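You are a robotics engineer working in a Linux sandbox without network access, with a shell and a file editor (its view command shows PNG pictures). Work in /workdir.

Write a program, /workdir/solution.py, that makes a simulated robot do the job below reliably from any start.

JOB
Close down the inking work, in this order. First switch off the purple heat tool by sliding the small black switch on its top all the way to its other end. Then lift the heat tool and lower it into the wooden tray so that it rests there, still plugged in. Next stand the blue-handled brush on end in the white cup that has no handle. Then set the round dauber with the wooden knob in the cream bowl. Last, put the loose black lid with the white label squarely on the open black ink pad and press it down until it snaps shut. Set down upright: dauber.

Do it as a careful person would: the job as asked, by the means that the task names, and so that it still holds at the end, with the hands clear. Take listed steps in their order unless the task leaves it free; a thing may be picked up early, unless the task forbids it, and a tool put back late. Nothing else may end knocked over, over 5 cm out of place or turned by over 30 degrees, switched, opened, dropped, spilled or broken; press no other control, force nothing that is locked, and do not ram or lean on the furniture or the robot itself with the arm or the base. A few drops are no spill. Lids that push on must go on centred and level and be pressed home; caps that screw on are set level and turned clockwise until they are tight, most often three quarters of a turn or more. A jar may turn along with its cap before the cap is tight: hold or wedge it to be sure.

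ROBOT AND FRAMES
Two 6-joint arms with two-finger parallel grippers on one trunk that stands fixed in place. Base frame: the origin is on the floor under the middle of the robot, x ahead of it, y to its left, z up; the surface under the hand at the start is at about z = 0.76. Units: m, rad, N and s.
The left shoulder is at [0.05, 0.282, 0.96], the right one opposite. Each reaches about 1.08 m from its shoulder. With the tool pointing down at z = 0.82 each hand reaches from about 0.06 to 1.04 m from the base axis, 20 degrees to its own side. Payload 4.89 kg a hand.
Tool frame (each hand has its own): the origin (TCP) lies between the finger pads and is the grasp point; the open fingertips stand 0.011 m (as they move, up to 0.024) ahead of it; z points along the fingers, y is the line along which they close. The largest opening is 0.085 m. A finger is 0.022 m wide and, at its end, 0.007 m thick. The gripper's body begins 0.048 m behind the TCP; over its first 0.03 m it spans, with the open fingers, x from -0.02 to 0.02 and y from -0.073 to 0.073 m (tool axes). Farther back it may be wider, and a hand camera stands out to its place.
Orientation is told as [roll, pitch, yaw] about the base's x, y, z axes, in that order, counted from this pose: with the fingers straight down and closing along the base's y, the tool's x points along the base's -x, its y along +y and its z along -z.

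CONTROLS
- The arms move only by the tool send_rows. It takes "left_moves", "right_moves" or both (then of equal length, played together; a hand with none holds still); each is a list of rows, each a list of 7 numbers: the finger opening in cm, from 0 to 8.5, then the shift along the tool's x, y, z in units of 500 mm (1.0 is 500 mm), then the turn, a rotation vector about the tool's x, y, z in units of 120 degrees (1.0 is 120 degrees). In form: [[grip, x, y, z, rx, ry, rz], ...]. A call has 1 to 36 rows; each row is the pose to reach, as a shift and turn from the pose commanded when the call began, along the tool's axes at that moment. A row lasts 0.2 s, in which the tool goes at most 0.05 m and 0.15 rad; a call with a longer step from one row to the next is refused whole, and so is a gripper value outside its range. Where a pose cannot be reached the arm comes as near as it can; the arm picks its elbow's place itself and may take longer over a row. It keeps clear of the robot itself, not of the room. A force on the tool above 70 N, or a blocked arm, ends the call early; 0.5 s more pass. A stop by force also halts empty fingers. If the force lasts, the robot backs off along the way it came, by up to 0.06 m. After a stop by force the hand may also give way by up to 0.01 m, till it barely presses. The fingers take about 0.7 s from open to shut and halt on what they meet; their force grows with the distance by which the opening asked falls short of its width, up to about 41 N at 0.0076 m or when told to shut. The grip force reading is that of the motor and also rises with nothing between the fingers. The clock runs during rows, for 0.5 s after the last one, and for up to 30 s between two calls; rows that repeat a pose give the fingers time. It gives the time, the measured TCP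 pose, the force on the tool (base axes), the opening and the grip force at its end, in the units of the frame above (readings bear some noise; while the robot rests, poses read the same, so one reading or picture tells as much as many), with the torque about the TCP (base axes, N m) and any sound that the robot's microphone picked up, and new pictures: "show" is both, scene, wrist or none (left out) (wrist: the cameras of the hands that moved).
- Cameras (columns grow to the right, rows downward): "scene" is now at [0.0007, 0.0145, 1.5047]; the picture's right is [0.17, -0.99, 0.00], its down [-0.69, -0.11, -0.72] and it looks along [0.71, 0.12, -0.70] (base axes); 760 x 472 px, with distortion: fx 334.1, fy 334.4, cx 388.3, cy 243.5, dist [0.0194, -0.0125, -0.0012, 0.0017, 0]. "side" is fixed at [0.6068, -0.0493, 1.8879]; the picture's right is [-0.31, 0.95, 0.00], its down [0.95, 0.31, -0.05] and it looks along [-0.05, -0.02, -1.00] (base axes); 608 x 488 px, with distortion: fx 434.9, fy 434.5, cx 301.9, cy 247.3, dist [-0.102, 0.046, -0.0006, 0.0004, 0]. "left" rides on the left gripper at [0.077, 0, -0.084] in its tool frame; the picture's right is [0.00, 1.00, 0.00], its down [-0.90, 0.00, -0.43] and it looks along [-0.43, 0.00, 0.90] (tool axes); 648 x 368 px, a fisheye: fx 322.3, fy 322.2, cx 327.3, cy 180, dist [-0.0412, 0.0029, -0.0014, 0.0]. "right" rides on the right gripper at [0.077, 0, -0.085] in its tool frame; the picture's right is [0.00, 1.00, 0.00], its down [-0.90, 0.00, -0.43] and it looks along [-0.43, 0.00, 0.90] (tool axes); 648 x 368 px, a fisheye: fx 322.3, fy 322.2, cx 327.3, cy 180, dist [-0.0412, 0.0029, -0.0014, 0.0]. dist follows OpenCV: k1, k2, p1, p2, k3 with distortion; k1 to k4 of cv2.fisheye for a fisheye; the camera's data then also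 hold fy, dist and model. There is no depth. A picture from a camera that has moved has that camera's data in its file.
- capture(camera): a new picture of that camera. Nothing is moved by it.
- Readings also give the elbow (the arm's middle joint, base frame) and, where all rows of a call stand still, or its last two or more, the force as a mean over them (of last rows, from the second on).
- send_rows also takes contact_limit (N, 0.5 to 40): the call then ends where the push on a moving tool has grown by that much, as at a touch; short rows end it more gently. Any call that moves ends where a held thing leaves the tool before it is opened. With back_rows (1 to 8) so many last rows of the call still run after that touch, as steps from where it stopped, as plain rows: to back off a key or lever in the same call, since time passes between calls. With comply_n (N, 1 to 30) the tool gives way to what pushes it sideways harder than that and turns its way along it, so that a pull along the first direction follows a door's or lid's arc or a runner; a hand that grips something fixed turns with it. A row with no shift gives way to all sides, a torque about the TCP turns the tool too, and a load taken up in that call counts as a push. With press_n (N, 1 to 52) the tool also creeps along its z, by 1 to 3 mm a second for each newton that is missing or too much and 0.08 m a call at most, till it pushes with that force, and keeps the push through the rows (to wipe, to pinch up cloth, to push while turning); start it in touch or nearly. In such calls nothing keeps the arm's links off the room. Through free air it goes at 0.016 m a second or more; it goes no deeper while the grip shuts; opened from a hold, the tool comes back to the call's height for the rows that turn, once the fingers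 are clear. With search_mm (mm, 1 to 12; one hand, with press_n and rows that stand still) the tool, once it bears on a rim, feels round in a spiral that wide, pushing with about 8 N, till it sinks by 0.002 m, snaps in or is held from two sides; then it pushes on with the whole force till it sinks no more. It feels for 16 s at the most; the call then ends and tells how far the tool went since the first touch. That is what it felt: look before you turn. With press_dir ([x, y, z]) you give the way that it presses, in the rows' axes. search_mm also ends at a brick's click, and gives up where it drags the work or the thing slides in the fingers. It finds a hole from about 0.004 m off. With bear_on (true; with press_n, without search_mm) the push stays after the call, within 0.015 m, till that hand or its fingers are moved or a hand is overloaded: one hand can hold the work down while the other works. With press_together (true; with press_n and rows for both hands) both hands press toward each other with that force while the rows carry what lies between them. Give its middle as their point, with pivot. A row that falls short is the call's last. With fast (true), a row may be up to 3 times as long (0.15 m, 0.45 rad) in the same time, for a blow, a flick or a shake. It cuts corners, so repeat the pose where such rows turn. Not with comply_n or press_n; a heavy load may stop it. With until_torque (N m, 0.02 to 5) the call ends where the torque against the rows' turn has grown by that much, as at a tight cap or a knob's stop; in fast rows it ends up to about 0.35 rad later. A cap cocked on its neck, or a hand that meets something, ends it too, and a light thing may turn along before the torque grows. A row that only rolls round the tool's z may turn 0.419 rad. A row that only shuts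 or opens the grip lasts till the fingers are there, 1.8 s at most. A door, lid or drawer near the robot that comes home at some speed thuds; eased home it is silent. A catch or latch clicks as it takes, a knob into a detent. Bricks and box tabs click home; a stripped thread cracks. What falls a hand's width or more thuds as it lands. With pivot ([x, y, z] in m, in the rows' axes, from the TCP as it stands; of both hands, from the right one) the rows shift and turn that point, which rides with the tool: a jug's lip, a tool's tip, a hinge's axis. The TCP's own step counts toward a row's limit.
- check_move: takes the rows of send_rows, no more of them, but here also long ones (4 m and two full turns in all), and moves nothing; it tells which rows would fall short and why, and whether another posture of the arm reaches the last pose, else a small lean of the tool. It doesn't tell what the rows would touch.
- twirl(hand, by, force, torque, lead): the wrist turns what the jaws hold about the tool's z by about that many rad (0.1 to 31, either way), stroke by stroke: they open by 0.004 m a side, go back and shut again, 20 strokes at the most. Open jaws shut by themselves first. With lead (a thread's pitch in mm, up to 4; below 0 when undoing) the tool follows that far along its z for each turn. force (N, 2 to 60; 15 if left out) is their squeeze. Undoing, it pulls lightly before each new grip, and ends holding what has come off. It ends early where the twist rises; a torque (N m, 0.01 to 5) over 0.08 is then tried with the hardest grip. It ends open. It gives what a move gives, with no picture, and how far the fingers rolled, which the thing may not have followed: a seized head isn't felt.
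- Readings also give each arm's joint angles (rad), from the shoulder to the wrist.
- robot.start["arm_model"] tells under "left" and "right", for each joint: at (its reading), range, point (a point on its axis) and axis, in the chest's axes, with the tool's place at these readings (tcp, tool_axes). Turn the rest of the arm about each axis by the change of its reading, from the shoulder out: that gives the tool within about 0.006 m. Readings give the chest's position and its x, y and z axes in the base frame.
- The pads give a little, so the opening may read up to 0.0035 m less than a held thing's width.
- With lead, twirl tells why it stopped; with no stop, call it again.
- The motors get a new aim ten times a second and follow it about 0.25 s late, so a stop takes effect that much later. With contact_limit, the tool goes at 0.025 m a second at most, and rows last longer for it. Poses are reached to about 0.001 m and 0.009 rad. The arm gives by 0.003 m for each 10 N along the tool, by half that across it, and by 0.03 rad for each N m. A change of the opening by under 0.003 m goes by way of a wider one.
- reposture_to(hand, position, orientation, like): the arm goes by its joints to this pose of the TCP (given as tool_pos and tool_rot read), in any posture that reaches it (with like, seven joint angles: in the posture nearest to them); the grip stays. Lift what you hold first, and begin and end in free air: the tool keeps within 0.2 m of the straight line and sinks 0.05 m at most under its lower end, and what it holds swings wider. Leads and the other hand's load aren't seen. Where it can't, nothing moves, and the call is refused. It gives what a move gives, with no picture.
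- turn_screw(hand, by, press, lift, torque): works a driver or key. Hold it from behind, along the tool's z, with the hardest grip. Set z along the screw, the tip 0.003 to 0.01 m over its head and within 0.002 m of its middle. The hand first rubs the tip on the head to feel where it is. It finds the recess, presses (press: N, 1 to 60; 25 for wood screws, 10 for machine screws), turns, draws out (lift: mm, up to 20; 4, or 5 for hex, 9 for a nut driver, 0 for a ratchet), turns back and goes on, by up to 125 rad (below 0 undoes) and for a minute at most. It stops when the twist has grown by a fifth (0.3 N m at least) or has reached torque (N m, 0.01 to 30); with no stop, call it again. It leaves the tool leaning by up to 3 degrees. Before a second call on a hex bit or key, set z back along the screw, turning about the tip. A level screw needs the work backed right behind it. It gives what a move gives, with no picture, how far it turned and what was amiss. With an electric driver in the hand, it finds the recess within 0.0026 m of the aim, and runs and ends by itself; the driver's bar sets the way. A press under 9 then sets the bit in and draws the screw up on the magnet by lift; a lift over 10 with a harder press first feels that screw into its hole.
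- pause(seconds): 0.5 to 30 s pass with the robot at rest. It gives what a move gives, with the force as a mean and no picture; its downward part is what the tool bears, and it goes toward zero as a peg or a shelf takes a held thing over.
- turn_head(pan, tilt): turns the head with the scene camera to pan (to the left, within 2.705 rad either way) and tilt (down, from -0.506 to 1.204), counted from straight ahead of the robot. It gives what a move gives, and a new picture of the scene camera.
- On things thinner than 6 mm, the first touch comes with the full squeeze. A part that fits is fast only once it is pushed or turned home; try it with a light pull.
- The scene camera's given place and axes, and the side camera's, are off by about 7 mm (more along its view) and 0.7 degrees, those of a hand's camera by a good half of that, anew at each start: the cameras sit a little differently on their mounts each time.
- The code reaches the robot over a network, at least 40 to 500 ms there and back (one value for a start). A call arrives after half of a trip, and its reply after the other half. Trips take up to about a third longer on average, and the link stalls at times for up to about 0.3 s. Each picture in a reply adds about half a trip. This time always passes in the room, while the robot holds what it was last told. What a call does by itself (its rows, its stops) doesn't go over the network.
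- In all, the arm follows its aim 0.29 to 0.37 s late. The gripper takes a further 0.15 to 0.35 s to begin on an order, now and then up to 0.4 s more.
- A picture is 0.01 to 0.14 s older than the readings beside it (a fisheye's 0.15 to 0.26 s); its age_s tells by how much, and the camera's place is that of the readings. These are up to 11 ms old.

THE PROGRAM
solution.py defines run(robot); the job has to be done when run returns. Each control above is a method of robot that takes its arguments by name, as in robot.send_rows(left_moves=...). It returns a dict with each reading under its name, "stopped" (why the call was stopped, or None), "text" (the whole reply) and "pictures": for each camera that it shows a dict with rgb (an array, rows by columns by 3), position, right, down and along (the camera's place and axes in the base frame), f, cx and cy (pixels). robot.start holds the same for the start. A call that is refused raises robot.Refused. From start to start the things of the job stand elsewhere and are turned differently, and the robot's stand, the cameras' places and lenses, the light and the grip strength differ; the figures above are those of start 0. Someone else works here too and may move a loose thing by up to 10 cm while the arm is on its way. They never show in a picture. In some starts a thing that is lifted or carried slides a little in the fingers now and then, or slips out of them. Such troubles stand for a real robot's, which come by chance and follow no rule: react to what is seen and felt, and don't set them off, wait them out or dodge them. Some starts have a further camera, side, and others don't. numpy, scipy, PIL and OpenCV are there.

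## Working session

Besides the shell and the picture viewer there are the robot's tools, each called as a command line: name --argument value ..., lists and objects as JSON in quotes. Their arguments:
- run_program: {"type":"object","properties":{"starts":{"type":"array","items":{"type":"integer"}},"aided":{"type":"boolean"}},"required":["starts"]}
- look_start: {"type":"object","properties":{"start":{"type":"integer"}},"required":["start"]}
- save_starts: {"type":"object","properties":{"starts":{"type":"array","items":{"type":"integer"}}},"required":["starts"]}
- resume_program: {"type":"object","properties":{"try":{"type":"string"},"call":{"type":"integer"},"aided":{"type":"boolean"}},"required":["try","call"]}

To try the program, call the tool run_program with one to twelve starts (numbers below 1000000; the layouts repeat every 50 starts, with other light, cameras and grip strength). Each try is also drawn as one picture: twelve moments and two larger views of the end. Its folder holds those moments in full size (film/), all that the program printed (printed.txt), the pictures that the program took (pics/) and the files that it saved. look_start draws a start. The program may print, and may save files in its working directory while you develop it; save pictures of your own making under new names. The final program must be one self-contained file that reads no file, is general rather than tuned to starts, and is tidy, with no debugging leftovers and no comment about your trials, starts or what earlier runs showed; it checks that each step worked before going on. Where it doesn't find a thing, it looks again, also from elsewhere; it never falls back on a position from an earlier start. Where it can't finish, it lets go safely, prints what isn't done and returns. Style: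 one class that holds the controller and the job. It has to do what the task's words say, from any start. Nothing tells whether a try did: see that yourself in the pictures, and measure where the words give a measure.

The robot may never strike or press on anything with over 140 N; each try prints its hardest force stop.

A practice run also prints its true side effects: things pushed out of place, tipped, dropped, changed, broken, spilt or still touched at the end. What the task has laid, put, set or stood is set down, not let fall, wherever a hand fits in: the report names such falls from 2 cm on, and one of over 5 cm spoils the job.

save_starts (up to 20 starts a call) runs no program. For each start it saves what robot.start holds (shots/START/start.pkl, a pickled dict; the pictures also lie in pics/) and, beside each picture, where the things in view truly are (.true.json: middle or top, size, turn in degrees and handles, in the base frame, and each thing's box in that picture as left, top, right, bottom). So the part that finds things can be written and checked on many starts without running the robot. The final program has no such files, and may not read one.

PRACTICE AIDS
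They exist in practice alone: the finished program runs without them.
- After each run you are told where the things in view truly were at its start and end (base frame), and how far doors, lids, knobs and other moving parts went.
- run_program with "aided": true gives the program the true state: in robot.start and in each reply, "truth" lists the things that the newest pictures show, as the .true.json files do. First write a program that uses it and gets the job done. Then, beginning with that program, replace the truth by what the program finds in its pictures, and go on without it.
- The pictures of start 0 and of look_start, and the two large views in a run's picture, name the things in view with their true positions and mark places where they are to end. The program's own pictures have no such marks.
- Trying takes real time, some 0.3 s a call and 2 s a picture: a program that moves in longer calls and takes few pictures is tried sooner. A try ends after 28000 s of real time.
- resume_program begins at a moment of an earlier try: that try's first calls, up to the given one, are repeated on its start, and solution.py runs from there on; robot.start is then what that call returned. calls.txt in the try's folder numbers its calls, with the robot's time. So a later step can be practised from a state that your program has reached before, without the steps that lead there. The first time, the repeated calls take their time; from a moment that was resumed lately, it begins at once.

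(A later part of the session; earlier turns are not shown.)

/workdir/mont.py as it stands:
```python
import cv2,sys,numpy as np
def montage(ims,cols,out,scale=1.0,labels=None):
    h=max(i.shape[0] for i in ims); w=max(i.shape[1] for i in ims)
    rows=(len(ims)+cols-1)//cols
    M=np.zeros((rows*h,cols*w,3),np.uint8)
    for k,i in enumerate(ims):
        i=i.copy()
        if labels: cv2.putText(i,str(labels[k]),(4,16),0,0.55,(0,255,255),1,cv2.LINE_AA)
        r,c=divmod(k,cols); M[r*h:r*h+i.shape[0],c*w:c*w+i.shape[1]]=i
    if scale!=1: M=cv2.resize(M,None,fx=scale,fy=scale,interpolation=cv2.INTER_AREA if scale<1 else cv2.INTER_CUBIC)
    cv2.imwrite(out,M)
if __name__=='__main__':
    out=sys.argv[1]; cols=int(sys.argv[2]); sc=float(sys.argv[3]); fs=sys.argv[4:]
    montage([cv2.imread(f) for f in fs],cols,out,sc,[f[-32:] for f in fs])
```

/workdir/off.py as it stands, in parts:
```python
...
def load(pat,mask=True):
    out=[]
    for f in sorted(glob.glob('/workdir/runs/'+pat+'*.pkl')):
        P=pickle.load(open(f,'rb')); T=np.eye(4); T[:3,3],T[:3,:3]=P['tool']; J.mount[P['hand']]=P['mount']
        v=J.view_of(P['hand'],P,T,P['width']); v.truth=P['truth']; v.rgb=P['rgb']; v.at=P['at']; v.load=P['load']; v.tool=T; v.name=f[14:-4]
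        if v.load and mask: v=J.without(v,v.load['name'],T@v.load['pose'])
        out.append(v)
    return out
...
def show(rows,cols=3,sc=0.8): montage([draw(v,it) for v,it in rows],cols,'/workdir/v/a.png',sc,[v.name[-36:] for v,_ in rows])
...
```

run_program --starts '[50,53,59,62,63]' --aided true

```text
start 50: the program ran to its end; ended at 338 s after 180 calls; force stops 0; side effects: none; picture: runs/020_start50/film.png
truly, at the start (base frame, m): heat tool switch middle [0.791, -0.259, 0.82], slid to 0.012 (shut 0.0, open 0.012); heat tool middle [0.79, -0.258, 0.788], turned -27.0 degrees; tray for finished cards middle [0.563, -0.105, 0.772], turned -90.0 degrees; wash brush middle [0.419, 0.015, 0.765], turned 71.0 degrees; rinsing cup middle [0.606, 0.071, 0.8], turned -78.0 degrees; ink dauber middle [0.81, 0.241, 0.814], turned -90.0 degrees; dye bowl middle [0.48, 0.185, 0.782], turned -96.0 degrees; black ink pad middle [0.81, 0.241, 0.771], turned -74.0 degrees; white tag middle [0.69, -0.21, 0.76], turned -96.0 degrees; square acrylic block middle [0.702, 0.228, 0.77], turned -77.0 degrees; long lettering stamp middle [0.702, 0.228, 0.764], turned 103.0 degrees; kraft backing card middle [0.685, -0.35, 0.76], turned -86.0 degrees; heat tool cord middle [0.665, -0.392, 0.766]; ink pad lid middle [0.72, 0.01, 0.766], turned -90.0 degrees
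truly, at the end (base frame, m): heat tool switch middle [0.791, -0.259, 0.82], slid to 0.012 (shut 0.0, open 0.012); heat tool middle [0.79, -0.258, 0.788], turned -27.0 degrees; tray for finished cards middle [0.563, -0.105, 0.772], turned -90.0 degrees; wash brush middle [0.419, 0.015, 0.765], turned 71.0 degrees; rinsing cup middle [0.606, 0.071, 0.8], turned -78.0 degrees; ink dauber middle [0.488, 0.18, 0.802], turned -7.0 degrees; dye bowl middle [0.48, 0.185, 0.782], turned -96.0 degrees; black ink pad middle [0.808, 0.24, 0.771], turned -74.0 degrees; heat tool cord middle [0.665, -0.392, 0.766]
truly, parts that move: heat tool switch slides from 0 (shut) to 12 (open) mm: 12 at the start, 12 to 12 on the way, 12 at the end

start 53: the program ran to its end; ended at 532 s after 259 calls; force stops 0; side effects: ink dauber was let fall 5 cm into its place; picture: runs/020_start53/film.png
truly, at the start (base frame, m): heat tool switch middle [0.89, -0.286, 0.82], slid to 0.012 (shut 0.0, open 0.012); heat tool middle [0.89, -0.285, 0.788], turned -64.0 degrees; tray for finished cards middle [0.621, -0.082, 0.772], turned -112.0 degrees; wash brush middle [0.489, 0.015, 0.765], turned 94.0 degrees; rinsing cup middle [0.797, 0.063, 0.8], turned -97.0 degrees; ink dauber middle [0.86, 0.191, 0.814], turned -90.0 degrees; dye bowl middle [0.63, 0.465, 0.782], turned -172.0 degrees; black ink pad middle [0.86, 0.191, 0.771], turned -74.0 degrees; heat tool cord middle [0.692, -0.44, 0.765]
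truly, at the end (base frame, m): heat tool switch middle [0.89, -0.286, 0.82], slid to 0.012 (shut 0.0, open 0.012); heat tool middle [0.89, -0.285, 0.788], turned -64.0 degrees; tray for finished cards middle [0.621, -0.082, 0.772], turned -112.0 degrees; wash brush middle [0.489, 0.015, 0.765], turned 94.0 degrees; rinsing cup middle [0.737, 0.048, 0.8], turned -100.0 degrees; ink dauber middle [0.626, 0.467, 0.802], turned 132.0 degrees; dye bowl middle [0.625, 0.466, 0.782], turned -172.0 degrees; black ink pad middle [0.861, 0.193, 0.771], turned -74.0 degrees
truly, parts that move: heat tool switch slides from 0 (shut) to 12 (open) mm: 12 at the start, 12 to 12 on the way, 12 at the end

start 59: the program ran to its end; ended at 1605 s after 624 calls; force stops 0; side effects: dauber tipped; dauber was dropped, not set down; picture: runs/020_start59/film.png
truly, at the start (base frame, m): heat tool switch middle [0.815, -0.288, 0.82], slid to 0.012 (shut 0.0, open 0.012); heat tool middle [0.815, -0.287, 0.788], turned -104.0 degrees; tray for finished cards middle [0.568, -0.228, 0.772], turned 128.0 degrees; wash brush middle [0.556, 0.129, 0.765], turned 172.0 degrees; rinsing cup middle [0.481, 0.03, 0.8], turned 109.0 degrees; ink dauber middle [0.86, 0.141, 0.814], turned -90.0 degrees; dye bowl middle [0.504, 0.335, 0.782], turned 123.0 degrees; black ink pad middle [0.86, 0.141, 0.771], turned -74.0 degrees; kraft backing card middle [0.735, -0.45, 0.76], turned -86.0 degrees; heat tool cord middle [0.642, -0.498, 0.765]; white tag middle [0.74, -0.31, 0.76], turned -96.0 degrees; square acrylic block middle [0.752, 0.128, 0.77], turned -77.0 degrees; heat tool plug middle [0.895, -0.523, 0.835], turned 180.0 degrees; long lettering stamp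 middle [0.752, 0.128, 0.764], turned 103.0 degrees; pink ledger card middle [0.816, 0.333, 0.763], turned -82.0 degrees; scrap paper sheet middle [0.856, 0.372, 0.763]
truly, at the end (base frame, m): heat tool switch middle [0.815, -0.288, 0.82], slid to 0.012 (shut 0.0, open 0.012); heat tool middle [0.815, -0.287, 0.788], turned -104.0 degrees; tray for finished cards middle [0.568, -0.228, 0.772], turned 128.0 degrees; wash brush middle [0.556, 0.129, 0.765], turned 172.0 degrees; rinsing cup middle [0.481, 0.03, 0.8], turned 109.0 degrees; ink dauber middle [0.806, 0.375, 0.778], turned -105.0 degrees; dye bowl middle [0.504, 0.335, 0.782], turned 123.0 degrees; black ink pad middle [0.86, 0.14, 0.771], turned -73.0 degrees; heat tool cord middle [0.642, -0.498, 0.765]
truly, parts that move: heat tool switch slides from 0 (shut) to 12 (open) mm: 12 at the start, 12 to 12 on the way, 12 at the end

start 62: the program ran to its end; ended at 416 s after 229 calls; force stops 0; side effects: none; picture: runs/020_start62/film.png
truly, at the start (base frame, m): heat tool switch middle [0.76, -0.326, 0.82], slid to 0.012 (shut 0.0, open 0.012); heat tool middle [0.76, -0.325, 0.788], turned -102.0 degrees; tray for finished cards middle [0.486, -0.184, 0.772], turned -14.0 degrees; wash brush middle [0.45, 0.189, 0.765], turned 10.0 degrees; rinsing cup middle [0.583, 0.032, 0.8], turned -96.0 degrees; ink dauber middle [0.81, 0.191, 0.814], turned -90.0 degrees; dye bowl middle [0.586, 0.38, 0.782], turned -22.0 degrees; black ink pad middle [0.81, 0.191, 0.771], turned -74.0 degrees; white tag middle [0.69, -0.26, 0.76], turned -96.0 degrees; square acrylic block middle [0.702, 0.178, 0.77], turned -77.0 degrees; heat tool cord middle [0.59, -0.466, 0.765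]; kraft backing card middle [0.685, -0.4, 0.76], turned -86.0 degrees; long lettering stamp middle [0.702, 0.178, 0.764], turned 103.0 degrees
truly, at the end (base frame, m): heat tool switch middle [0.76, -0.326, 0.82], slid to 0.012 (shut 0.0, open 0.012); heat tool middle [0.76, -0.325, 0.788], turned -102.0 degrees; tray for finished cards middle [0.486, -0.184, 0.772], turned -14.0 degrees; wash brush middle [0.45, 0.189, 0.765], turned 10.0 degrees; rinsing cup middle [0.583, 0.032, 0.8], turned -96.0 degrees; ink dauber middle [0.586, 0.381, 0.802], turned -62.0 degrees; dye bowl middle [0.587, 0.379, 0.782], turned -23.0 degrees; black ink pad middle [0.809, 0.19, 0.771], turned -73.0 degrees; heat tool cord middle [0.59, -0.466, 0.765]
truly, parts that move: heat tool switch slides from 0 (shut) to 12 (open) mm: 12 at the start, 12 to 12 on the way, 12 at the end

start 63: the program ran to its end; ended at 493 s after 212 calls; force stops 0; side effects: dauber tipped; picture: runs/020_start63/film.png
truly, at the start (base frame, m): heat tool switch middle [0.84, -0.31, 0.82], slid to 0.012 (shut 0.0, open 0.012); heat tool middle [0.839, -0.309, 0.788], turned -77.0 degrees; tray for finished cards middle [0.556, -0.145, 0.772], turned -27.0 degrees; wash brush middle [0.474, 0.143, 0.765], turned 125.0 degrees; rinsing cup middle [0.626, 0.184, 0.8], turned 76.0 degrees; ink dauber middle [0.86, 0.191, 0.814], turned -90.0 degrees; dye bowl middle [0.518, 0.435, 0.782], turned 171.0 degrees; black ink pad middle [0.86, 0.191, 0.771], turned -74.0 degrees; white tag middle [0.74, -0.26, 0.76], turned -96.0 degrees; kraft backing card middle [0.735, -0.4, 0.76], turned -86.0 degrees; heat tool cord middle [0.662, -0.454, 0.765]; ink pad lid middle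 [0.77, -0.04, 0.766], turned -90.0 degrees; square acrylic block middle [0.752, 0.178, 0.77], turned -77.0 degrees; long lettering stamp middle [0.752, 0.178, 0.764], turned 103.0 degrees; heat tool plug middle [0.895, -0.473, 0.835], turned 180.0 degrees
truly, at the end (base frame, m): heat tool switch middle [0.84, -0.31, 0.82], slid to 0.012 (shut 0.0, open 0.012); heat tool middle [0.839, -0.309, 0.788], turned -77.0 degrees; tray for finished cards middle [0.556, -0.145, 0.772], turned -27.0 degrees; wash brush middle [0.474, 0.143, 0.765], turned 125.0 degrees; rinsing cup middle [0.626, 0.184, 0.8], turned 76.0 degrees; ink dauber middle [0.562, 0.276, 0.775], turned -110.0 degrees; dye bowl middle [0.518, 0.435, 0.782], turned 171.0 degrees; black ink pad middle [0.86, 0.191, 0.771], turned -73.0 degrees; heat tool cord middle [0.662, -0.454, 0.765]
truly, parts that move: heat tool switch slides from 0 (shut) to 12 (open) mm: 12 at the start, 12 to 12 on the way, 12 at the end
```

```bash
cd /workdir; for s in 50 53 59 62 63; do echo "== $s"; awk '/DROP/,0' runs/020_start$s/log.txt | grep -E "Trouble|DROP|MOVED|find|touch|RESULT|load dauber|END rins|END sq|STOP" | cut -c1-125 | head -21; done
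```

```text
== 50
   DROP dauber 0.64 [611.4 204.1 852.9]
Trouble: injected drop.
   18 c71 find_near-look_at find dauber True 0.82 err [-0.3 -0.2  0. ] 0.0 tilt 75
Trouble: the dauber was not seen at its place.
   22 c89 set_dauber-bring load dauber  err [-2.5 -0.3 -0.5] 0.0 tilt 4 w 25.4
   23 c92 find_near-look_at load dauber  err [-0.4  1.1  2.3] 0.0 tilt 50 w 25.4
   24 c95 find_near-look_at load dauber  err [-3.3  1.8  2.8] 0.0 tilt 47 w 25.6
   25 c98 find_near-look_at load dauber  err [-2.6 -2.1  2.1] 0.0 tilt 47 w 25.6
   25 c98 find_near-look_at find bowl True 1.0 err [-0.1 -0.3 -0.5] 0.0 tilt 0
Trouble: the bowl was not seen at its place.
   26 c101 set_dauber-bring load dauber  err [-3.4  1.8 -0.8] 0.0 tilt 8 w 25.6
   27 c105 set_dauber-set_down load dauber  err [-3.4  2.  -0.3] 0.0 tilt 9 w 25.6
   touch 0.9 True
RESULT set_dauber True
   DROP lid 0.41 [763.9  99.8 835.7]
Trouble: injected drop.
   37 c147 find_near-look_at find lid True 0.87 err [-0.4 -0.4  0.1] 0.1 tilt 0
Trouble: the lid was not seen at its place.
   touch 3.9 True
RESULT close_pad True
== 53
   DROP dauber 0.89 [630.9 445.2 860.7]
Trouble: injected drop.
   19 c75 find_near-look_at find dauber True 0.91 err [-0.8  0.5 -2.2] 0.0 tilt 73
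Trouble: the dauber was not seen at its place.
   24 c96 set_dauber-bring load dauber  err [-0.7  1.1 -6.7] 0.0 tilt 1 w 24.5
   25 c99 find_near-look_at load dauber  err [ 1.7 -6.2 -2.1] 0.0 tilt 62 w 24.5
   26 c102 find_near-look_at load dauber  err [ 6.4  0.1 -2.3] 0.0 tilt 63 w 24.5
   27 c105 find_near-look_at load dauber  err [ 1.4  6.5 -2. ] 0.0 tilt 62 w 24.5
   27 c105 find_near-look_at find bowl True 0.98 err [ 0.2  0.4 -0.5] 0.0 tilt 0
Trouble: the bowl was not seen at its place.
   28 c108 set_dauber-bring load dauber  err [-1.2  0.4 -7.2] 0.0 tilt 1 w 24.5
   29 c111 find_near-look_at load dauber  err [ 1.8 -6.1 -2.4] 0.0 tilt 62 w 24.5
   30 c114 find_near-look_at load dauber  err [ 6.4  0.3 -1.9] 0.0 tilt 63 w 24.5
   31 c117 find_near-look_at load dauber  err [ 0.9  6.4 -2.4] 0.0 tilt 62 w 24.5
   31 c117 find_near-look_at find bowl True 0.98 err [ 0.3  0.5 -0.5] 0.0 tilt 0
Trouble: the bowl was not seen at its place.
   32 c120 set_dauber-bring load dauber  err [-0.9  0.4 -6.8] 0.0 tilt 1 w 24.5
   33 c123 find_near-look_at load dauber  err [ 2.5 -5.7 -2.1] 0.0 tilt 62 w 24.5
   34 c126 find_near-look_at load dauber  err [ 6.5  0.5 -1.6] 0.0 tilt 62 w 24.5
   35 c129 find_near-look_at load dauber  err [ 1.   6.4 -2.1] 0.0 tilt 62 w 24.5
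   35 c129 find_near-look_at find bowl True 0.98 err [ 0.3  0.4 -0.5] 0.0 tilt 0
== 59
   DROP dauber 0.27 [786.4 186.8 843.2]
   MOVED ink dauber [0.798, 0.32, 0.778] 89.0 -> [0.806, 0.375, 0.778] -105.0 95
Trouble: injected drop.
Trouble: the left arm fell short.
   18 c73 find_near-look_at find dauber False 0.42 
   25 c95 find_near-look_at find dauber False 0.39 
   28 c104 find_near-look_at find dauber False 0.38 
   31 c113 find_near-look_at find dauber False 0.34 
Trouble: it is out of the left hand's reach.
Trouble: it is out of the left hand's reach.
Trouble: the dauber is not to be seen.
   42 c150 find_near-look_at find dauber False 0.36 
   45 c159 find_near-look_at find dauber False 0.35 
   48 c168 find_near-look_at find dauber False 0.4 
   55 c191 find_near-look_at find dauber False 0.37 
Trouble: it is out of the left hand's reach.
Trouble: the dauber is not to be seen.
   62 c214 find_near-look_at find dauber False 0.36 
   65 c223 find_near-look_at find dauber False 0.35 
   68 c232 find_near-look_at find dauber False 0.4 
Trouble: it is out of the left hand's reach.
== 62
   DROP dauber 0.8 [637.  347.2 857. ]
Trouble: injected drop.
   19 c75 find_near-look_at find dauber True 0.77 err [ 1.8 -1.8 -2.1] 0.0 tilt 92
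Trouble: the dauber was not seen at its place.
   MOVED pink ledger card [0.765, 0.382, 0.763] -82.0 -> [0.762, 0.377, 0.766] -78.0 2
   MOVED scrap paper sheet [0.805, 0.422, 0.763] None -> [0.801, 0.417, 0.763] None None
   23 c93 set_dauber-bring load dauber  err [ 3.   1.7 -0.3] 0.0 tilt 2 w 25.8
   24 c96 find_near-look_at load dauber  err [ 3.4  1.  -3. ] 0.0 tilt 52 w 25.2
   25 c99 find_near-look_at load dauber  err [-0.5  5.2 -2.7] 0.0 tilt 53 w 24.8
   26 c102 find_near-look_at load dauber  err [-5.4  0.9 -3.4] 0.0 tilt 53 w 24.8
   26 c102 find_near-look_at find bowl True 0.93 err [-0.2 -0.9 -0.5] 0.0 tilt 0
Trouble: the bowl was not seen at its place.
   27 c105 set_dauber-bring load dauber  err [-0.8  5.1 -3. ] 0.0 tilt 14 w 24.8
   28 c109 set_dauber-set_down load dauber  err [-0.3  5.1 -2.8] 0.0 tilt 13 w 24.8
   touch -0.2 True
   33 c127 find_near-look_at find dauber True 0.94 err [-0.1 -0.8 -1.4] 0.0 tilt 9
Trouble: the dauber was not seen at its place.
   MOVED ink dauber [0.591, 0.372, 0.804] -30.0 -> [0.595, 0.365, 0.805] -31.0 2
   MOVED dye bowl [0.586, 0.38, 0.782] -22.0 -> [0.588, 0.376, 0.785] -21.0 10
   MOVED ink dauber [0.595, 0.366, 0.805] -31.0 -> [0.591, 0.37, 0.804] -32.0 5
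   38 c147 set_dauber-bring load dauber  err [ 1.6  1.3 -0.9] 0.0 tilt 3 w 33.2
== 63
   DROP dauber 0.77 [584.6 376.2 857.4]
   MOVED ink dauber [0.562, 0.336, 0.775] 93.0 -> [0.564, 0.282, 0.775] -99.0 95
Trouble: injected drop.
   18 c72 find_near-look_at find dauber True 0.79 err [-1.2  1.3  1.2] 0.0 tilt 95
Trouble: the dauber was not seen at its place.
   22 c90 set_dauber-bring load dauber  err [ 0.8 -1.8  4.5] 0.0 tilt 1 w 25.0
   23 c93 find_near-look_at load dauber  err [-0.   2.6  3.4] 0.0 tilt 61 w 25.0
   24 c96 find_near-look_at load dauber  err [-2.4  0.7  3.7] 0.0 tilt 61 w 25.0
   25 c99 find_near-look_at load dauber  err [-1.9 -2.5  3.1] 0.0 tilt 61 w 25.0
   25 c99 find_near-look_at find bowl True 1.0 err [-0.5 -0.7 -0.5] 0.0 tilt 0
Trouble: the bowl was not seen at its place.
   26 c102 set_dauber-bring load dauber  err [ 2.4 -1.5  3.7] 0.0 tilt 5 w 25.0
   27 c105 find_near-look_at load dauber  err [0.8 2.6 3.3] 0.0 tilt 61 w 25.0
   28 c108 find_near-look_at load dauber  err [-2.6  2.4  2.9] 0.0 tilt 61 w 25.0
   29 c111 find_near-look_at load dauber  err [-2.5 -1.8  3.2] 0.0 tilt 61 w 25.0
   29 c111 find_near-look_at find bowl True 1.0 err [-0.6 -0.5 -0.5] 0.0 tilt 0
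Trouble: the bowl was not seen at its place.
   30 c114 set_dauber-bring load dauber  err [ 2.2 -1.6  3.8] 0.0 tilt 5 w 25.0
   31 c117 find_near-look_at load dauber  err [1.6 3.1 3. ] 0.0 tilt 61 w 25.0
   32 c120 find_near-look_at load dauber  err [-2.8  2.   3.1] 0.0 tilt 61 w 25.0
   33 c123 find_near-look_at load dauber  err [-2.6 -1.5  3.6] 0.0 tilt 61 w 25.0
```

```bash
cd /workdir && grep -n -B3 -A1 "MOVED rins" runs/020_start53/log.txt | cut -c1-130; awk '/DROP/,0' runs/020_start63/log.txt | tail -12 | cut -c1-130; python3 - <<'E'
from off import *
rows=[]
for p in ('020_start50/22_','020_start53/24_','020_start62/23_','020_start63/22_'):
    v=load(p)[0]; rows.append((v,[('bowl',v.at['bowl'])]))
for p in ('020_start59/17_','020_start59/18_'):
    v=load(p)[0]; rows.append((v,[]))
show(rows,3,0.7)
E
```

```text
70-RESULT set_dauber True
71-STEP close_pad call 167 t 371.3
72-   47 c170 close_pad-look_at track pad True 0.9 err [ 0.1  0.2 -0.5] -0.2 tilt 0
73:   MOVED rinsing cup [0.797, 0.063, 0.8] -97.0 -> [0.739, 0.049, 0.8] -99.0 0
74-   48 c173 close_pad-approach track lid True 0.89 err [-0.3 -0.7  0.5] 0.0 tilt 0
   59 c201 find_near-look_at load dauber  err [4.  3.7 0.5] 0.0 tilt 67 w 24.5
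   60 c204 find_near-look_at load dauber  err [-2.6  5.6  0.7] 0.0 tilt 67 w 24.5
   61 c207 find_near-look_at load dauber  err [-5.9 -1.3 -0. ] 0.0 tilt 67 w 24.5
   61 c207 find_near-look_at find bowl True 1.0 err [-0.5 -0.6 -0.5] 0.0 tilt 0
Trouble: the bowl was not seen at its place.
   touch -1.1 True
RESULT set_dauber False
Not done: set the dauber in the bowl.
Not done: shut the ink pad with its lid.
Not done: slide back the paper that the cord dragged.
END ink dauber moved 312 turned 20 [0.562, 0.276, 0.775] 95 
cpu 77 t 493.2 pics 62
```

View /workdir/v/a.png

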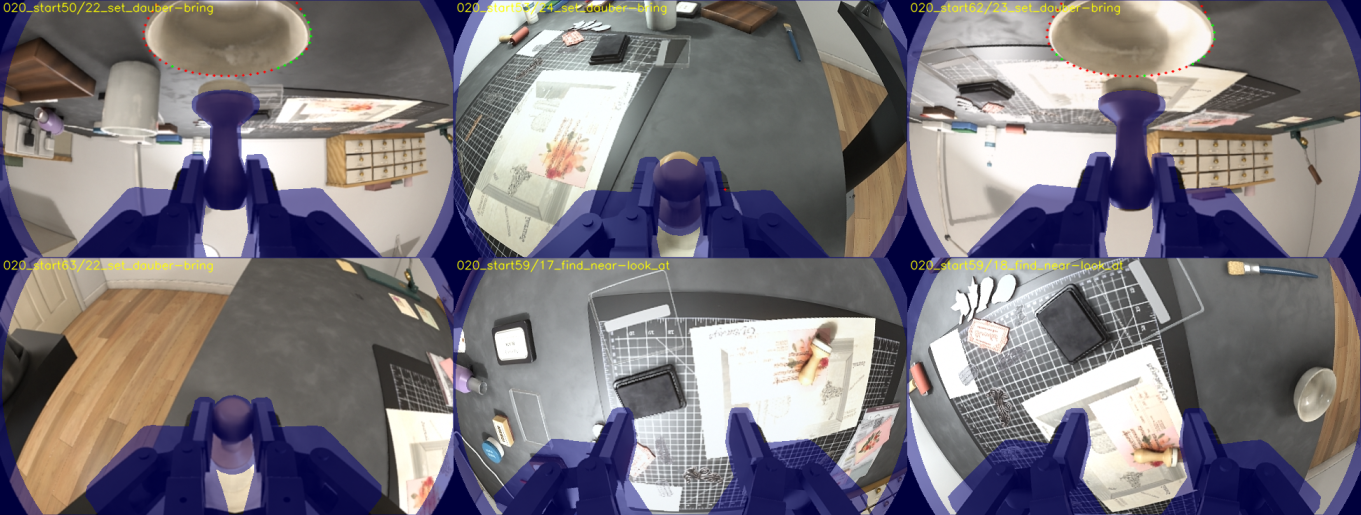

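```bash
cd /workdir && wc -l main.py dev.py && cat mk.sh && cat ed.py && sed -n 1,330p main.py
```

```text
 1115 main.py
  103 dev.py
 1218 total
#!/bin/bash
# build a dev solution.py; extra python lines as arguments
cd /workdir; sed 's/^        quality, pose = self.sightings(name, views, \*area).*/&; self.quality = quality/' main.py > solution.py; cat dev.py >> solution.py; for l in "$@"; do echo "$l" >> solution.py; done
python3 -c "import ast;ast.parse(open('/workdir/solution.py').read())"
def edit(*pairs, path='/workdir/main.py'):
    s=open(path).read()
    for a,b in pairs:
        if isinstance(a,tuple):
            i=s.index(a[0]); j=s.index(a[1],i); assert s.count(a[0])==1,a[0]; s=s[:i]+b+s[j:]
        else:
            assert s.count(a)==1,(s.count(a),a); s=s.replace(a,b)
    open(path,'w').write(s)
"""Close down the inking work: heat tool, brush, dauber and ink pad lid.

Poses are 4 x 4 matrices in the base frame. Each thing is modelled as a few convex
parts and is found by laying their outlines on the colour edges in the pictures of
the hand cameras. A step that goes wrong raises RuntimeError and is begun again from
what the cameras then show.
"""
from itertools import combinations, product
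from types import SimpleNamespace

import cv2
import numpy as np
from numpy.linalg import inv, norm
from scipy.ndimage import map_coordinates
from scipy.optimize import least_squares
from scipy.spatial.distance import cdist
from scipy.spatial.transform import Rotation


def shifted(x=0.0, y=0.0, z=0.0):
    pose = np.eye(4)
    pose[:3, 3] = x, y, z
    return pose


def turned(axes, angles):
    pose = np.eye(4)
    pose[:3, :3] = Rotation.from_euler(axes, angles).as_matrix()
    return pose


def nudged(step):
    """The pose made of a shift and a rotation vector."""
    pose = shifted(*step[:3])
    pose[:3, :3] = Rotation.from_rotvec(step[3:]).as_matrix()
    return pose


def raised(pose, height):
    return shifted(z=height) @ pose


def placed(pose, points):
    return np.asarray(points) @ pose[:3, :3].T + pose[:3, 3]


def apart(one, other):
    """The level distance between two poses."""
    return norm((one - other)[:2, 3])


def yaw_of(pose):
    return np.arctan2(pose[1, 0], pose[0, 0])


def wrap(angle):
    return (angle + np.pi) % (2 * np.pi) - np.pi


def turn_between(one, other, period):
    """The least turn from one pose to another, for a thing that looks the same after a period."""
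    return (yaw_of(other) - yaw_of(one) + period / 2) % period - period / 2 if period else 0.0


def unit(vectors):
    return vectors / (norm(vectors, axis=-1, keepdims=True) + 1e-12)


def lathe(axis, *profile):
    """Points on a round body, from pairs of place along the axis and radius."""
    angles = np.linspace(0, 2 * np.pi, 32, endpoint=False)
    points = [(at, r * np.cos(a), r * np.sin(a)) for at, r in profile for a in angles]
    return np.roll(points, "xyz".index(axis), axis=1)


def block(length, width, levels, corner=0.001, middle=0.0):
    """Points on a box with rounded upright corners."""
    angles = np.linspace(0, np.pi / 2, 5)
    return np.array([(middle + sx * (length / 2 - corner * (1 - np.cos(a))),
                      sy * (width / 2 - corner * (1 - np.sin(a))), z)
                     for sx, sy, a, z in product((1, -1), (1, -1), angles, levels)])


def cloud(bodies, spacing=0.008):
    """Points spread evenly over convex bodies."""
    points = np.vstack([np.linspace(body, np.roll(body, len(body) // part, axis=0), 16).reshape(-1, 3)
                        for body in bodies for part in (2, 4, 8)])
    return points[np.unique(np.round(points / spacing), axis=0, return_index=True)[1]]


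def thing(parts, period, stances, level=0.0, sign=None):
    """The model of a thing.

    parts: points and tone of each convex part. period: the turn after which it looks
    the same, 0 if it is round. stances: the poses over the table in which it can rest.
    sign, level: the part to search for (the first, if left out) and the height of its
    outline seen from above.
    """
    return SimpleNamespace(parts=parts, period=period, stances=stances, level=level,
                           sign=sign or parts[0], cloud=cloud([points for points, _ in parts]))


TABLE = 0.76
CLUTTER = TABLE + 0.045
DOWN = np.diag([-1.0, 1.0, -1.0, 1.0])
SIDE = {"left": 1, "right": -1}
WIDE = 0.085
LENS = np.array([0.077, 0.0, -0.084])
WRIST = cloud([block(0.04, 0.11, (-0.08, -0.05)), lathe("z", (-0.2, 0.045), (-0.08, 0.04)),
               block(0.06, 0.045, (-0.11, -0.07), middle=0.07)])

# How far a fit may shift a thing along x, y, z and turn it about them.
FLAT = (0.02, 0.02, 0, 0, 0, 0.2)
FREE = (0.008, 0.008, 0.008, 0.1, 0.1, 0.1)
GRIPPED = (0.005, 0.001, 0.008, 0.03, 0.1, 0.03)

# A tone weighs log red, green and blue so that a part exceeds what is around it.
PALE = (0.5, 0.5, 0.5)
WHITE = (-0.5, 0.5, 1.0)
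DARK = (-1.0, -1.0, -1.0)
PURPLE = (3.0, -6.0, 3.0)
NOT_PURPLE = (-2.0, 2.0, -2.0)
BLUE = (-2.5, 0.0, 2.5)
BROWN = (2.0, 0.0, -2.0)
BEECH = (2.5, 0.0, -2.0)
LABEL = (2.5, 0.0, -1.7)
BLACK = (-3.0, 0.0, 1.0)
PLAIN = (1.0, 1.0, 1.0)  # An even patch that ends at the first edge, light or dark.

TRAY_FLOOR, CUP_FLOOR, BOWL_FLOOR = 0.007, 0.005, 0.007
PAD_TOP, LID_SHUT = 0.017, 0.0085
SWITCH_ON, SWITCH_OFF, SWITCH_TOP = 0.001, 0.013, 0.0355
BRUSH_END = 0.0875
CARRY_HEIGHT = 0.14  # Clears the socket block beside the heat tool.
CORD_WAY = -1.9  # The heading that leads the cord out of the tray away from the other things.
CORD_ZONE = (0.64, -0.34), (0.2, 0.18)  # Its middle and half its size.
PAPERS = ("card", "tag")

THINGS = {
    "heat tool": thing(
        [(lathe("x", (-0.056, 0.017), (-0.037, 0.0254), (0.073, 0.0263), (0.101, 0.0197)), PURPLE),
         (lathe("x", (-0.102, 0.0125), (-0.06, 0.0125)), PALE)],
        2 * np.pi, [shifted(z=0.03)]),
    "switch": thing([(block(0.0133, 0.0133, (0.024, 0.0335), 0.002), NOT_PURPLE)], np.pi, []),
    "tray": thing([(block(0.2005, 0.141, (0.004, 0.0225), 0.003), BROWN)], np.pi, [shifted()], 0.0225),
    "brush": thing(
        [(lathe("x", (-0.041, 0.005), (0.0, 0.0053), (0.05, 0.0043), (0.086, 0.0026)), BLUE),
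         (block(0.021, 0.019, (-0.001, 0.003), 0.003, -0.0775), BEECH)],
        2 * np.pi, [shifted(z=0.005)]),
    "cup": thing([(lathe("z", (0.002, 0.0335), (0.08, 0.0362)), PALE)], 0, [shifted()], 0.08),
    "bowl": thing(
        [(lathe("z", (0.0, 0.028), (0.007, 0.036), (0.02, 0.0465), (0.042, 0.0523)), PALE)],
        0, [shifted()], 0.042),
    "dauber": thing(
        [(lathe("z", (0.04, 0.0075), (0.057, 0.0136), (0.066, 0.0095)), BEECH),
         (lathe("z", (0.009, 0.0177), (0.013, 0.0177), (0.022, 0.007)), BEECH),
         (lathe("z", (0.02, 0.007), (0.042, 0.0075)), BEECH)],
        0, [shifted(z=PAD_TOP + 0.002), shifted(z=0.001), shifted(z=0.019) @ turned("y", 1.65)], 0.057),
    "lid": thing(
        [(block(0.0768, 0.0509, (0.012,), 0.0095), LABEL),
         (block(0.0915, 0.0685, (0.0, 0.0115), 0.007), BLACK)],
        np.pi, [shifted(), shifted(z=PAD_TOP)], 0.012),
    "pad": thing([(block(0.0765, 0.0537, (0.0165,), 0.004), PLAIN)], np.pi, [shifted(z=0.002)], 0.012,
                 sign=(block(0.092, 0.069, (0.0, 0.012), 0.007), DARK)),
    "card": thing([(block(0.1, 0.07, (0.0005,), 0.002), BEECH)], np.pi, [shifted()]),
    "tag": thing([(block(0.1, 0.055, (0.0005,), 0.006), WHITE)], np.pi, [shifted()]),
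}


class InkingJob:
    """The controller of the robot and the five steps of the job."""

    def __init__(self, robot):
        self.robot = robot
        self.now = robot.start
        self.opening = {hand: WIDE for hand in SIDE}
        self.mount = {hand: np.eye(4) for hand in SIDE}
        self.heard = ""
        self.at = {}
        self.homes = {}
        self.load = None
        self.blocked = []
        self.strictness = dict.fromkeys(THINGS, 1.0)

    # -------------------------------------------------------------- motion

    def tool(self, hand):
        return shifted(*self.now[f"{hand}_tool_pos"]) @ turned("xyz", self.now[f"{hand}_tool_rot"]) @ DOWN

    def width(self, hand):
        return self.now[f"{hand}_gripper_width"]

    @staticmethod
    def posture(hand, pose):
        """Angles of the shoulder and the three wrist joints, and the stretch of the arm."""
        wrist = placed(pose, (0, 0, -0.242)) - (0.06, 0.42 * SIDE[hand], 0.96)
        radius = max(norm(wrist[:2]), 0.14)
        swing = np.arctan2(wrist[1], wrist[0]) + SIDE[hand] * np.arcsin(0.134 / radius)
        angles = Rotation.from_matrix((turned("z", -swing) @ pose @ DOWN)[:3, :3]).as_euler("YXZ")
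        stretch = np.hypot(np.sqrt(radius ** 2 - 0.134 ** 2) - 0.1 * np.cos(angles[0]),
                           wrist[2] + 0.1 * np.sin(angles[0]))
        return np.array([swing, *angles]), stretch

    def reaches(self, hand, pose):
        (_, pitch, roll, spin), stretch = self.posture(hand, pose)
        return 0.22 < stretch < 0.8 and -1.3 < pitch < 0.7 and abs(roll) < 1.1 and abs(spin) < 2.85

    def path(self, hand, start, goal, pace=0.04):
        """Poses on the straight line to a goal, turning the way that the wrist can."""
        first, last = (self.posture(hand, pose)[0] for pose in (start, goal))
        swing, pitch, roll, spin = last - first
        turn = norm([pitch, roll, abs(swing + spin) + abs(swing) / 2])
        count = int(max(norm((goal - start)[:3, 3]) / pace, turn / 0.11)) + 1
        places = np.linspace(start[:3, 3], goal[:3, 3], count + 1)[1:]
        angles = np.linspace(first, last, count + 1)[1:]
        return [shifted(*place) @ turned("z", angle[0]) @ turned("YXZ", angle[1:]) @ DOWN
                for place, angle in zip(places, angles)]

    def follow(self, hand, poses, **options):
        """Send a hand through poses; tell whether a touch stopped it."""
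        for first in range(0, len(poses), 36):
            chunk, here = poses[first:first + 36], inv(self.tool(hand))
            rows = [[self.opening[hand] * 100, *(step[:3, 3] / 0.5).tolist(),
                     *(Rotation.from_matrix(step[:3, :3]).as_rotvec(degrees=True) / 120).tolist()]
                    for step in here @ chunk]
            self.now = self.robot.send_rows(**{f"{hand}_moves": rows}, **options)
            self.heard += "".join(line for line in self.now["text"].splitlines() if "heard" in line)
            lost = "left the tool" in (self.now["stopped"] or "")
            if self.load and self.load.hand == hand and (lost or self.width(hand) < self.load.width / 2):
                name = self.load.name
                self.at[name] = shifted(*self.tool(hand)[:2, 3], TABLE) @ THINGS[name].stances[0]
                self.load = None
                raise RuntimeError(f"the {name} slipped out of the fingers")
            if self.now["stopped"]:
                if not options:
                    raise RuntimeError(self.now["stopped"])
                return True
            if not options and norm((self.tool(hand) - chunk[-1])[:3, 3]) > 0.02:
                raise RuntimeError(f"the {hand} arm fell short")
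        return False

    def move(self, hand, goal, pace=0.04, **options):
        return self.follow(hand, self.path(hand, self.tool(hand), goal, pace), **options)

    def rise(self, hand, height, pace=0.04):
        self.move(hand, raised(self.tool(hand), height), pace)

    def settle(self, hand, goal):
        """Work off what is left of the arm's error."""
        for _ in range(3):
            if norm((self.tool(hand) - goal)[:3, 3]) > 0.0005:
                self.move(hand, goal)

    def lower(self, hand, goal):
        """Go to a goal through what should be free air."""
        if self.move(hand, goal, 0.01, contact_limit=5) and self.tool(hand)[2, 3] > goal[2, 3] + 0.003:
            self.blocked.append(self.tool(hand))
            raise RuntimeError("something is in the way")

    def touch_down(self, hand, goal, force, depth=0.006, pace=0.0015):
        """Feel down past a goal; give the height over it of the touch."""
        self.move(hand, raised(goal, -depth), pace, contact_limit=force)
        return self.tool(hand)[2, 3] - goal[2, 3]

    def jaws(self, hand, opening):
        self.opening[hand] = opening
        self.follow(hand, [self.tool(hand)])

    def park(self, hand):
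        holding = self.load and self.load.hand == hand
        self.travel(hand, shifted(0.36, 0.48 * SIDE[hand], 1.08) @ DOWN, None if holding else WIDE)

    # ----------------------------------------------------------- clearance

    @staticmethod
    def fingertip(opening):
        """How far the fingertips stand ahead of the TCP."""
        return np.sqrt(0.057 ** 2 - (opening / 2 - 0.005) ** 2) - 0.0325

    def fingers(self, opening):
        """Corners of the two pads and of the links behind them, in the tool frame."""
        half, tip = opening / 2, self.fingertip(opening)
        pad = list(product((-0.011, 0.011), (half, half + 0.008), (tip - 0.04, tip)))
        link = [*product((-0.016, 0.016), (half + 0.002, half + 0.028), (tip - 0.035,)),
                *product((-0.02, 0.02), (0.003, 0.04 + half * 0.8), (-0.055,))]
        return [np.multiply(part, (1, side, 1)) for part in (pad, link) for side in (1, -1)]

    def bulk(self, opening):
        """Points on the fingers, the gripper's body and the camera, in the tool frame."""
        return np.vstack([cloud(self.fingers(opening)), WRIST])

    def room(self, points, without=None, most=0.06):
        """The gap between points and the known things, taken as solid down to the table."""
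        clouds = [placed(pose, THINGS[name].cloud) for name, pose in self.at.items()
                  if name not in (without, self.load and self.load.name, *PAPERS)]
        gap = most
        for others in clouds:
            near = points[((points > others.min(axis=0) - (most, most, 1)) & (points < others.max(axis=0) + most)).all(axis=1)]
            if len(near):
                gap = min(gap, np.maximum(cdist(near[:, :2], others[:, :2]), near[:, 2:] - others[:, 2]).min())
        return gap

    def travel(self, hand, goal, opening=None):
        """Go up, across and down to a goal, no higher than the things on the way call for."""
        body = self.bulk(max(self.width(hand), opening or 0))
        if self.load and self.load.hand == hand:
            body = np.vstack([body, placed(self.load.pose, THINGS[self.load.name].cloud)])
        here = self.tool(hand)
        for level in np.arange(min(here[2, 3], goal[2, 3]), 1.2, 0.015):
            start, end = (raised(pose, max(level - pose[2, 3], 0)) for pose in (here, goal))
            across = self.path(hand, start, end, 0.025)
            if all(points[:, 2].min() > CLUTTER and self.room(points) > 0.018
                   for points in (placed(pose, body) for pose in (start, *across))):
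                break
        if start[2, 3] > here[2, 3] + 0.002:
            self.move(hand, start, 0.025)
        if opening is not None:
            self.opening[hand] = opening
        self.follow(hand, self.path(hand, self.tool(hand), end, 0.025 if self.load else 0.04) + self.path(hand, end, goal, 0.025))

    def allows(self, hand, pose):
        """Whether the arm can come down to a pose, with its wrist and camera off the table."""
        lowest = placed(pose, WRIST)[:, 2].min()
        return lowest > TABLE + 0.02 and self.reaches(hand, pose) and self.reaches(hand, raised(pose, 0.1))

    def choose(self, hand, options, opening, without=None, enough=0.02):
        """Of pairs of a tool pose and a cost, the index of the best with room round it."""
        body, merits = self.bulk(opening), []
        for pose, cost in options:
            room = self.room(placed(pose, body), without, enough) if self.allows(hand, pose) else -np.inf
```

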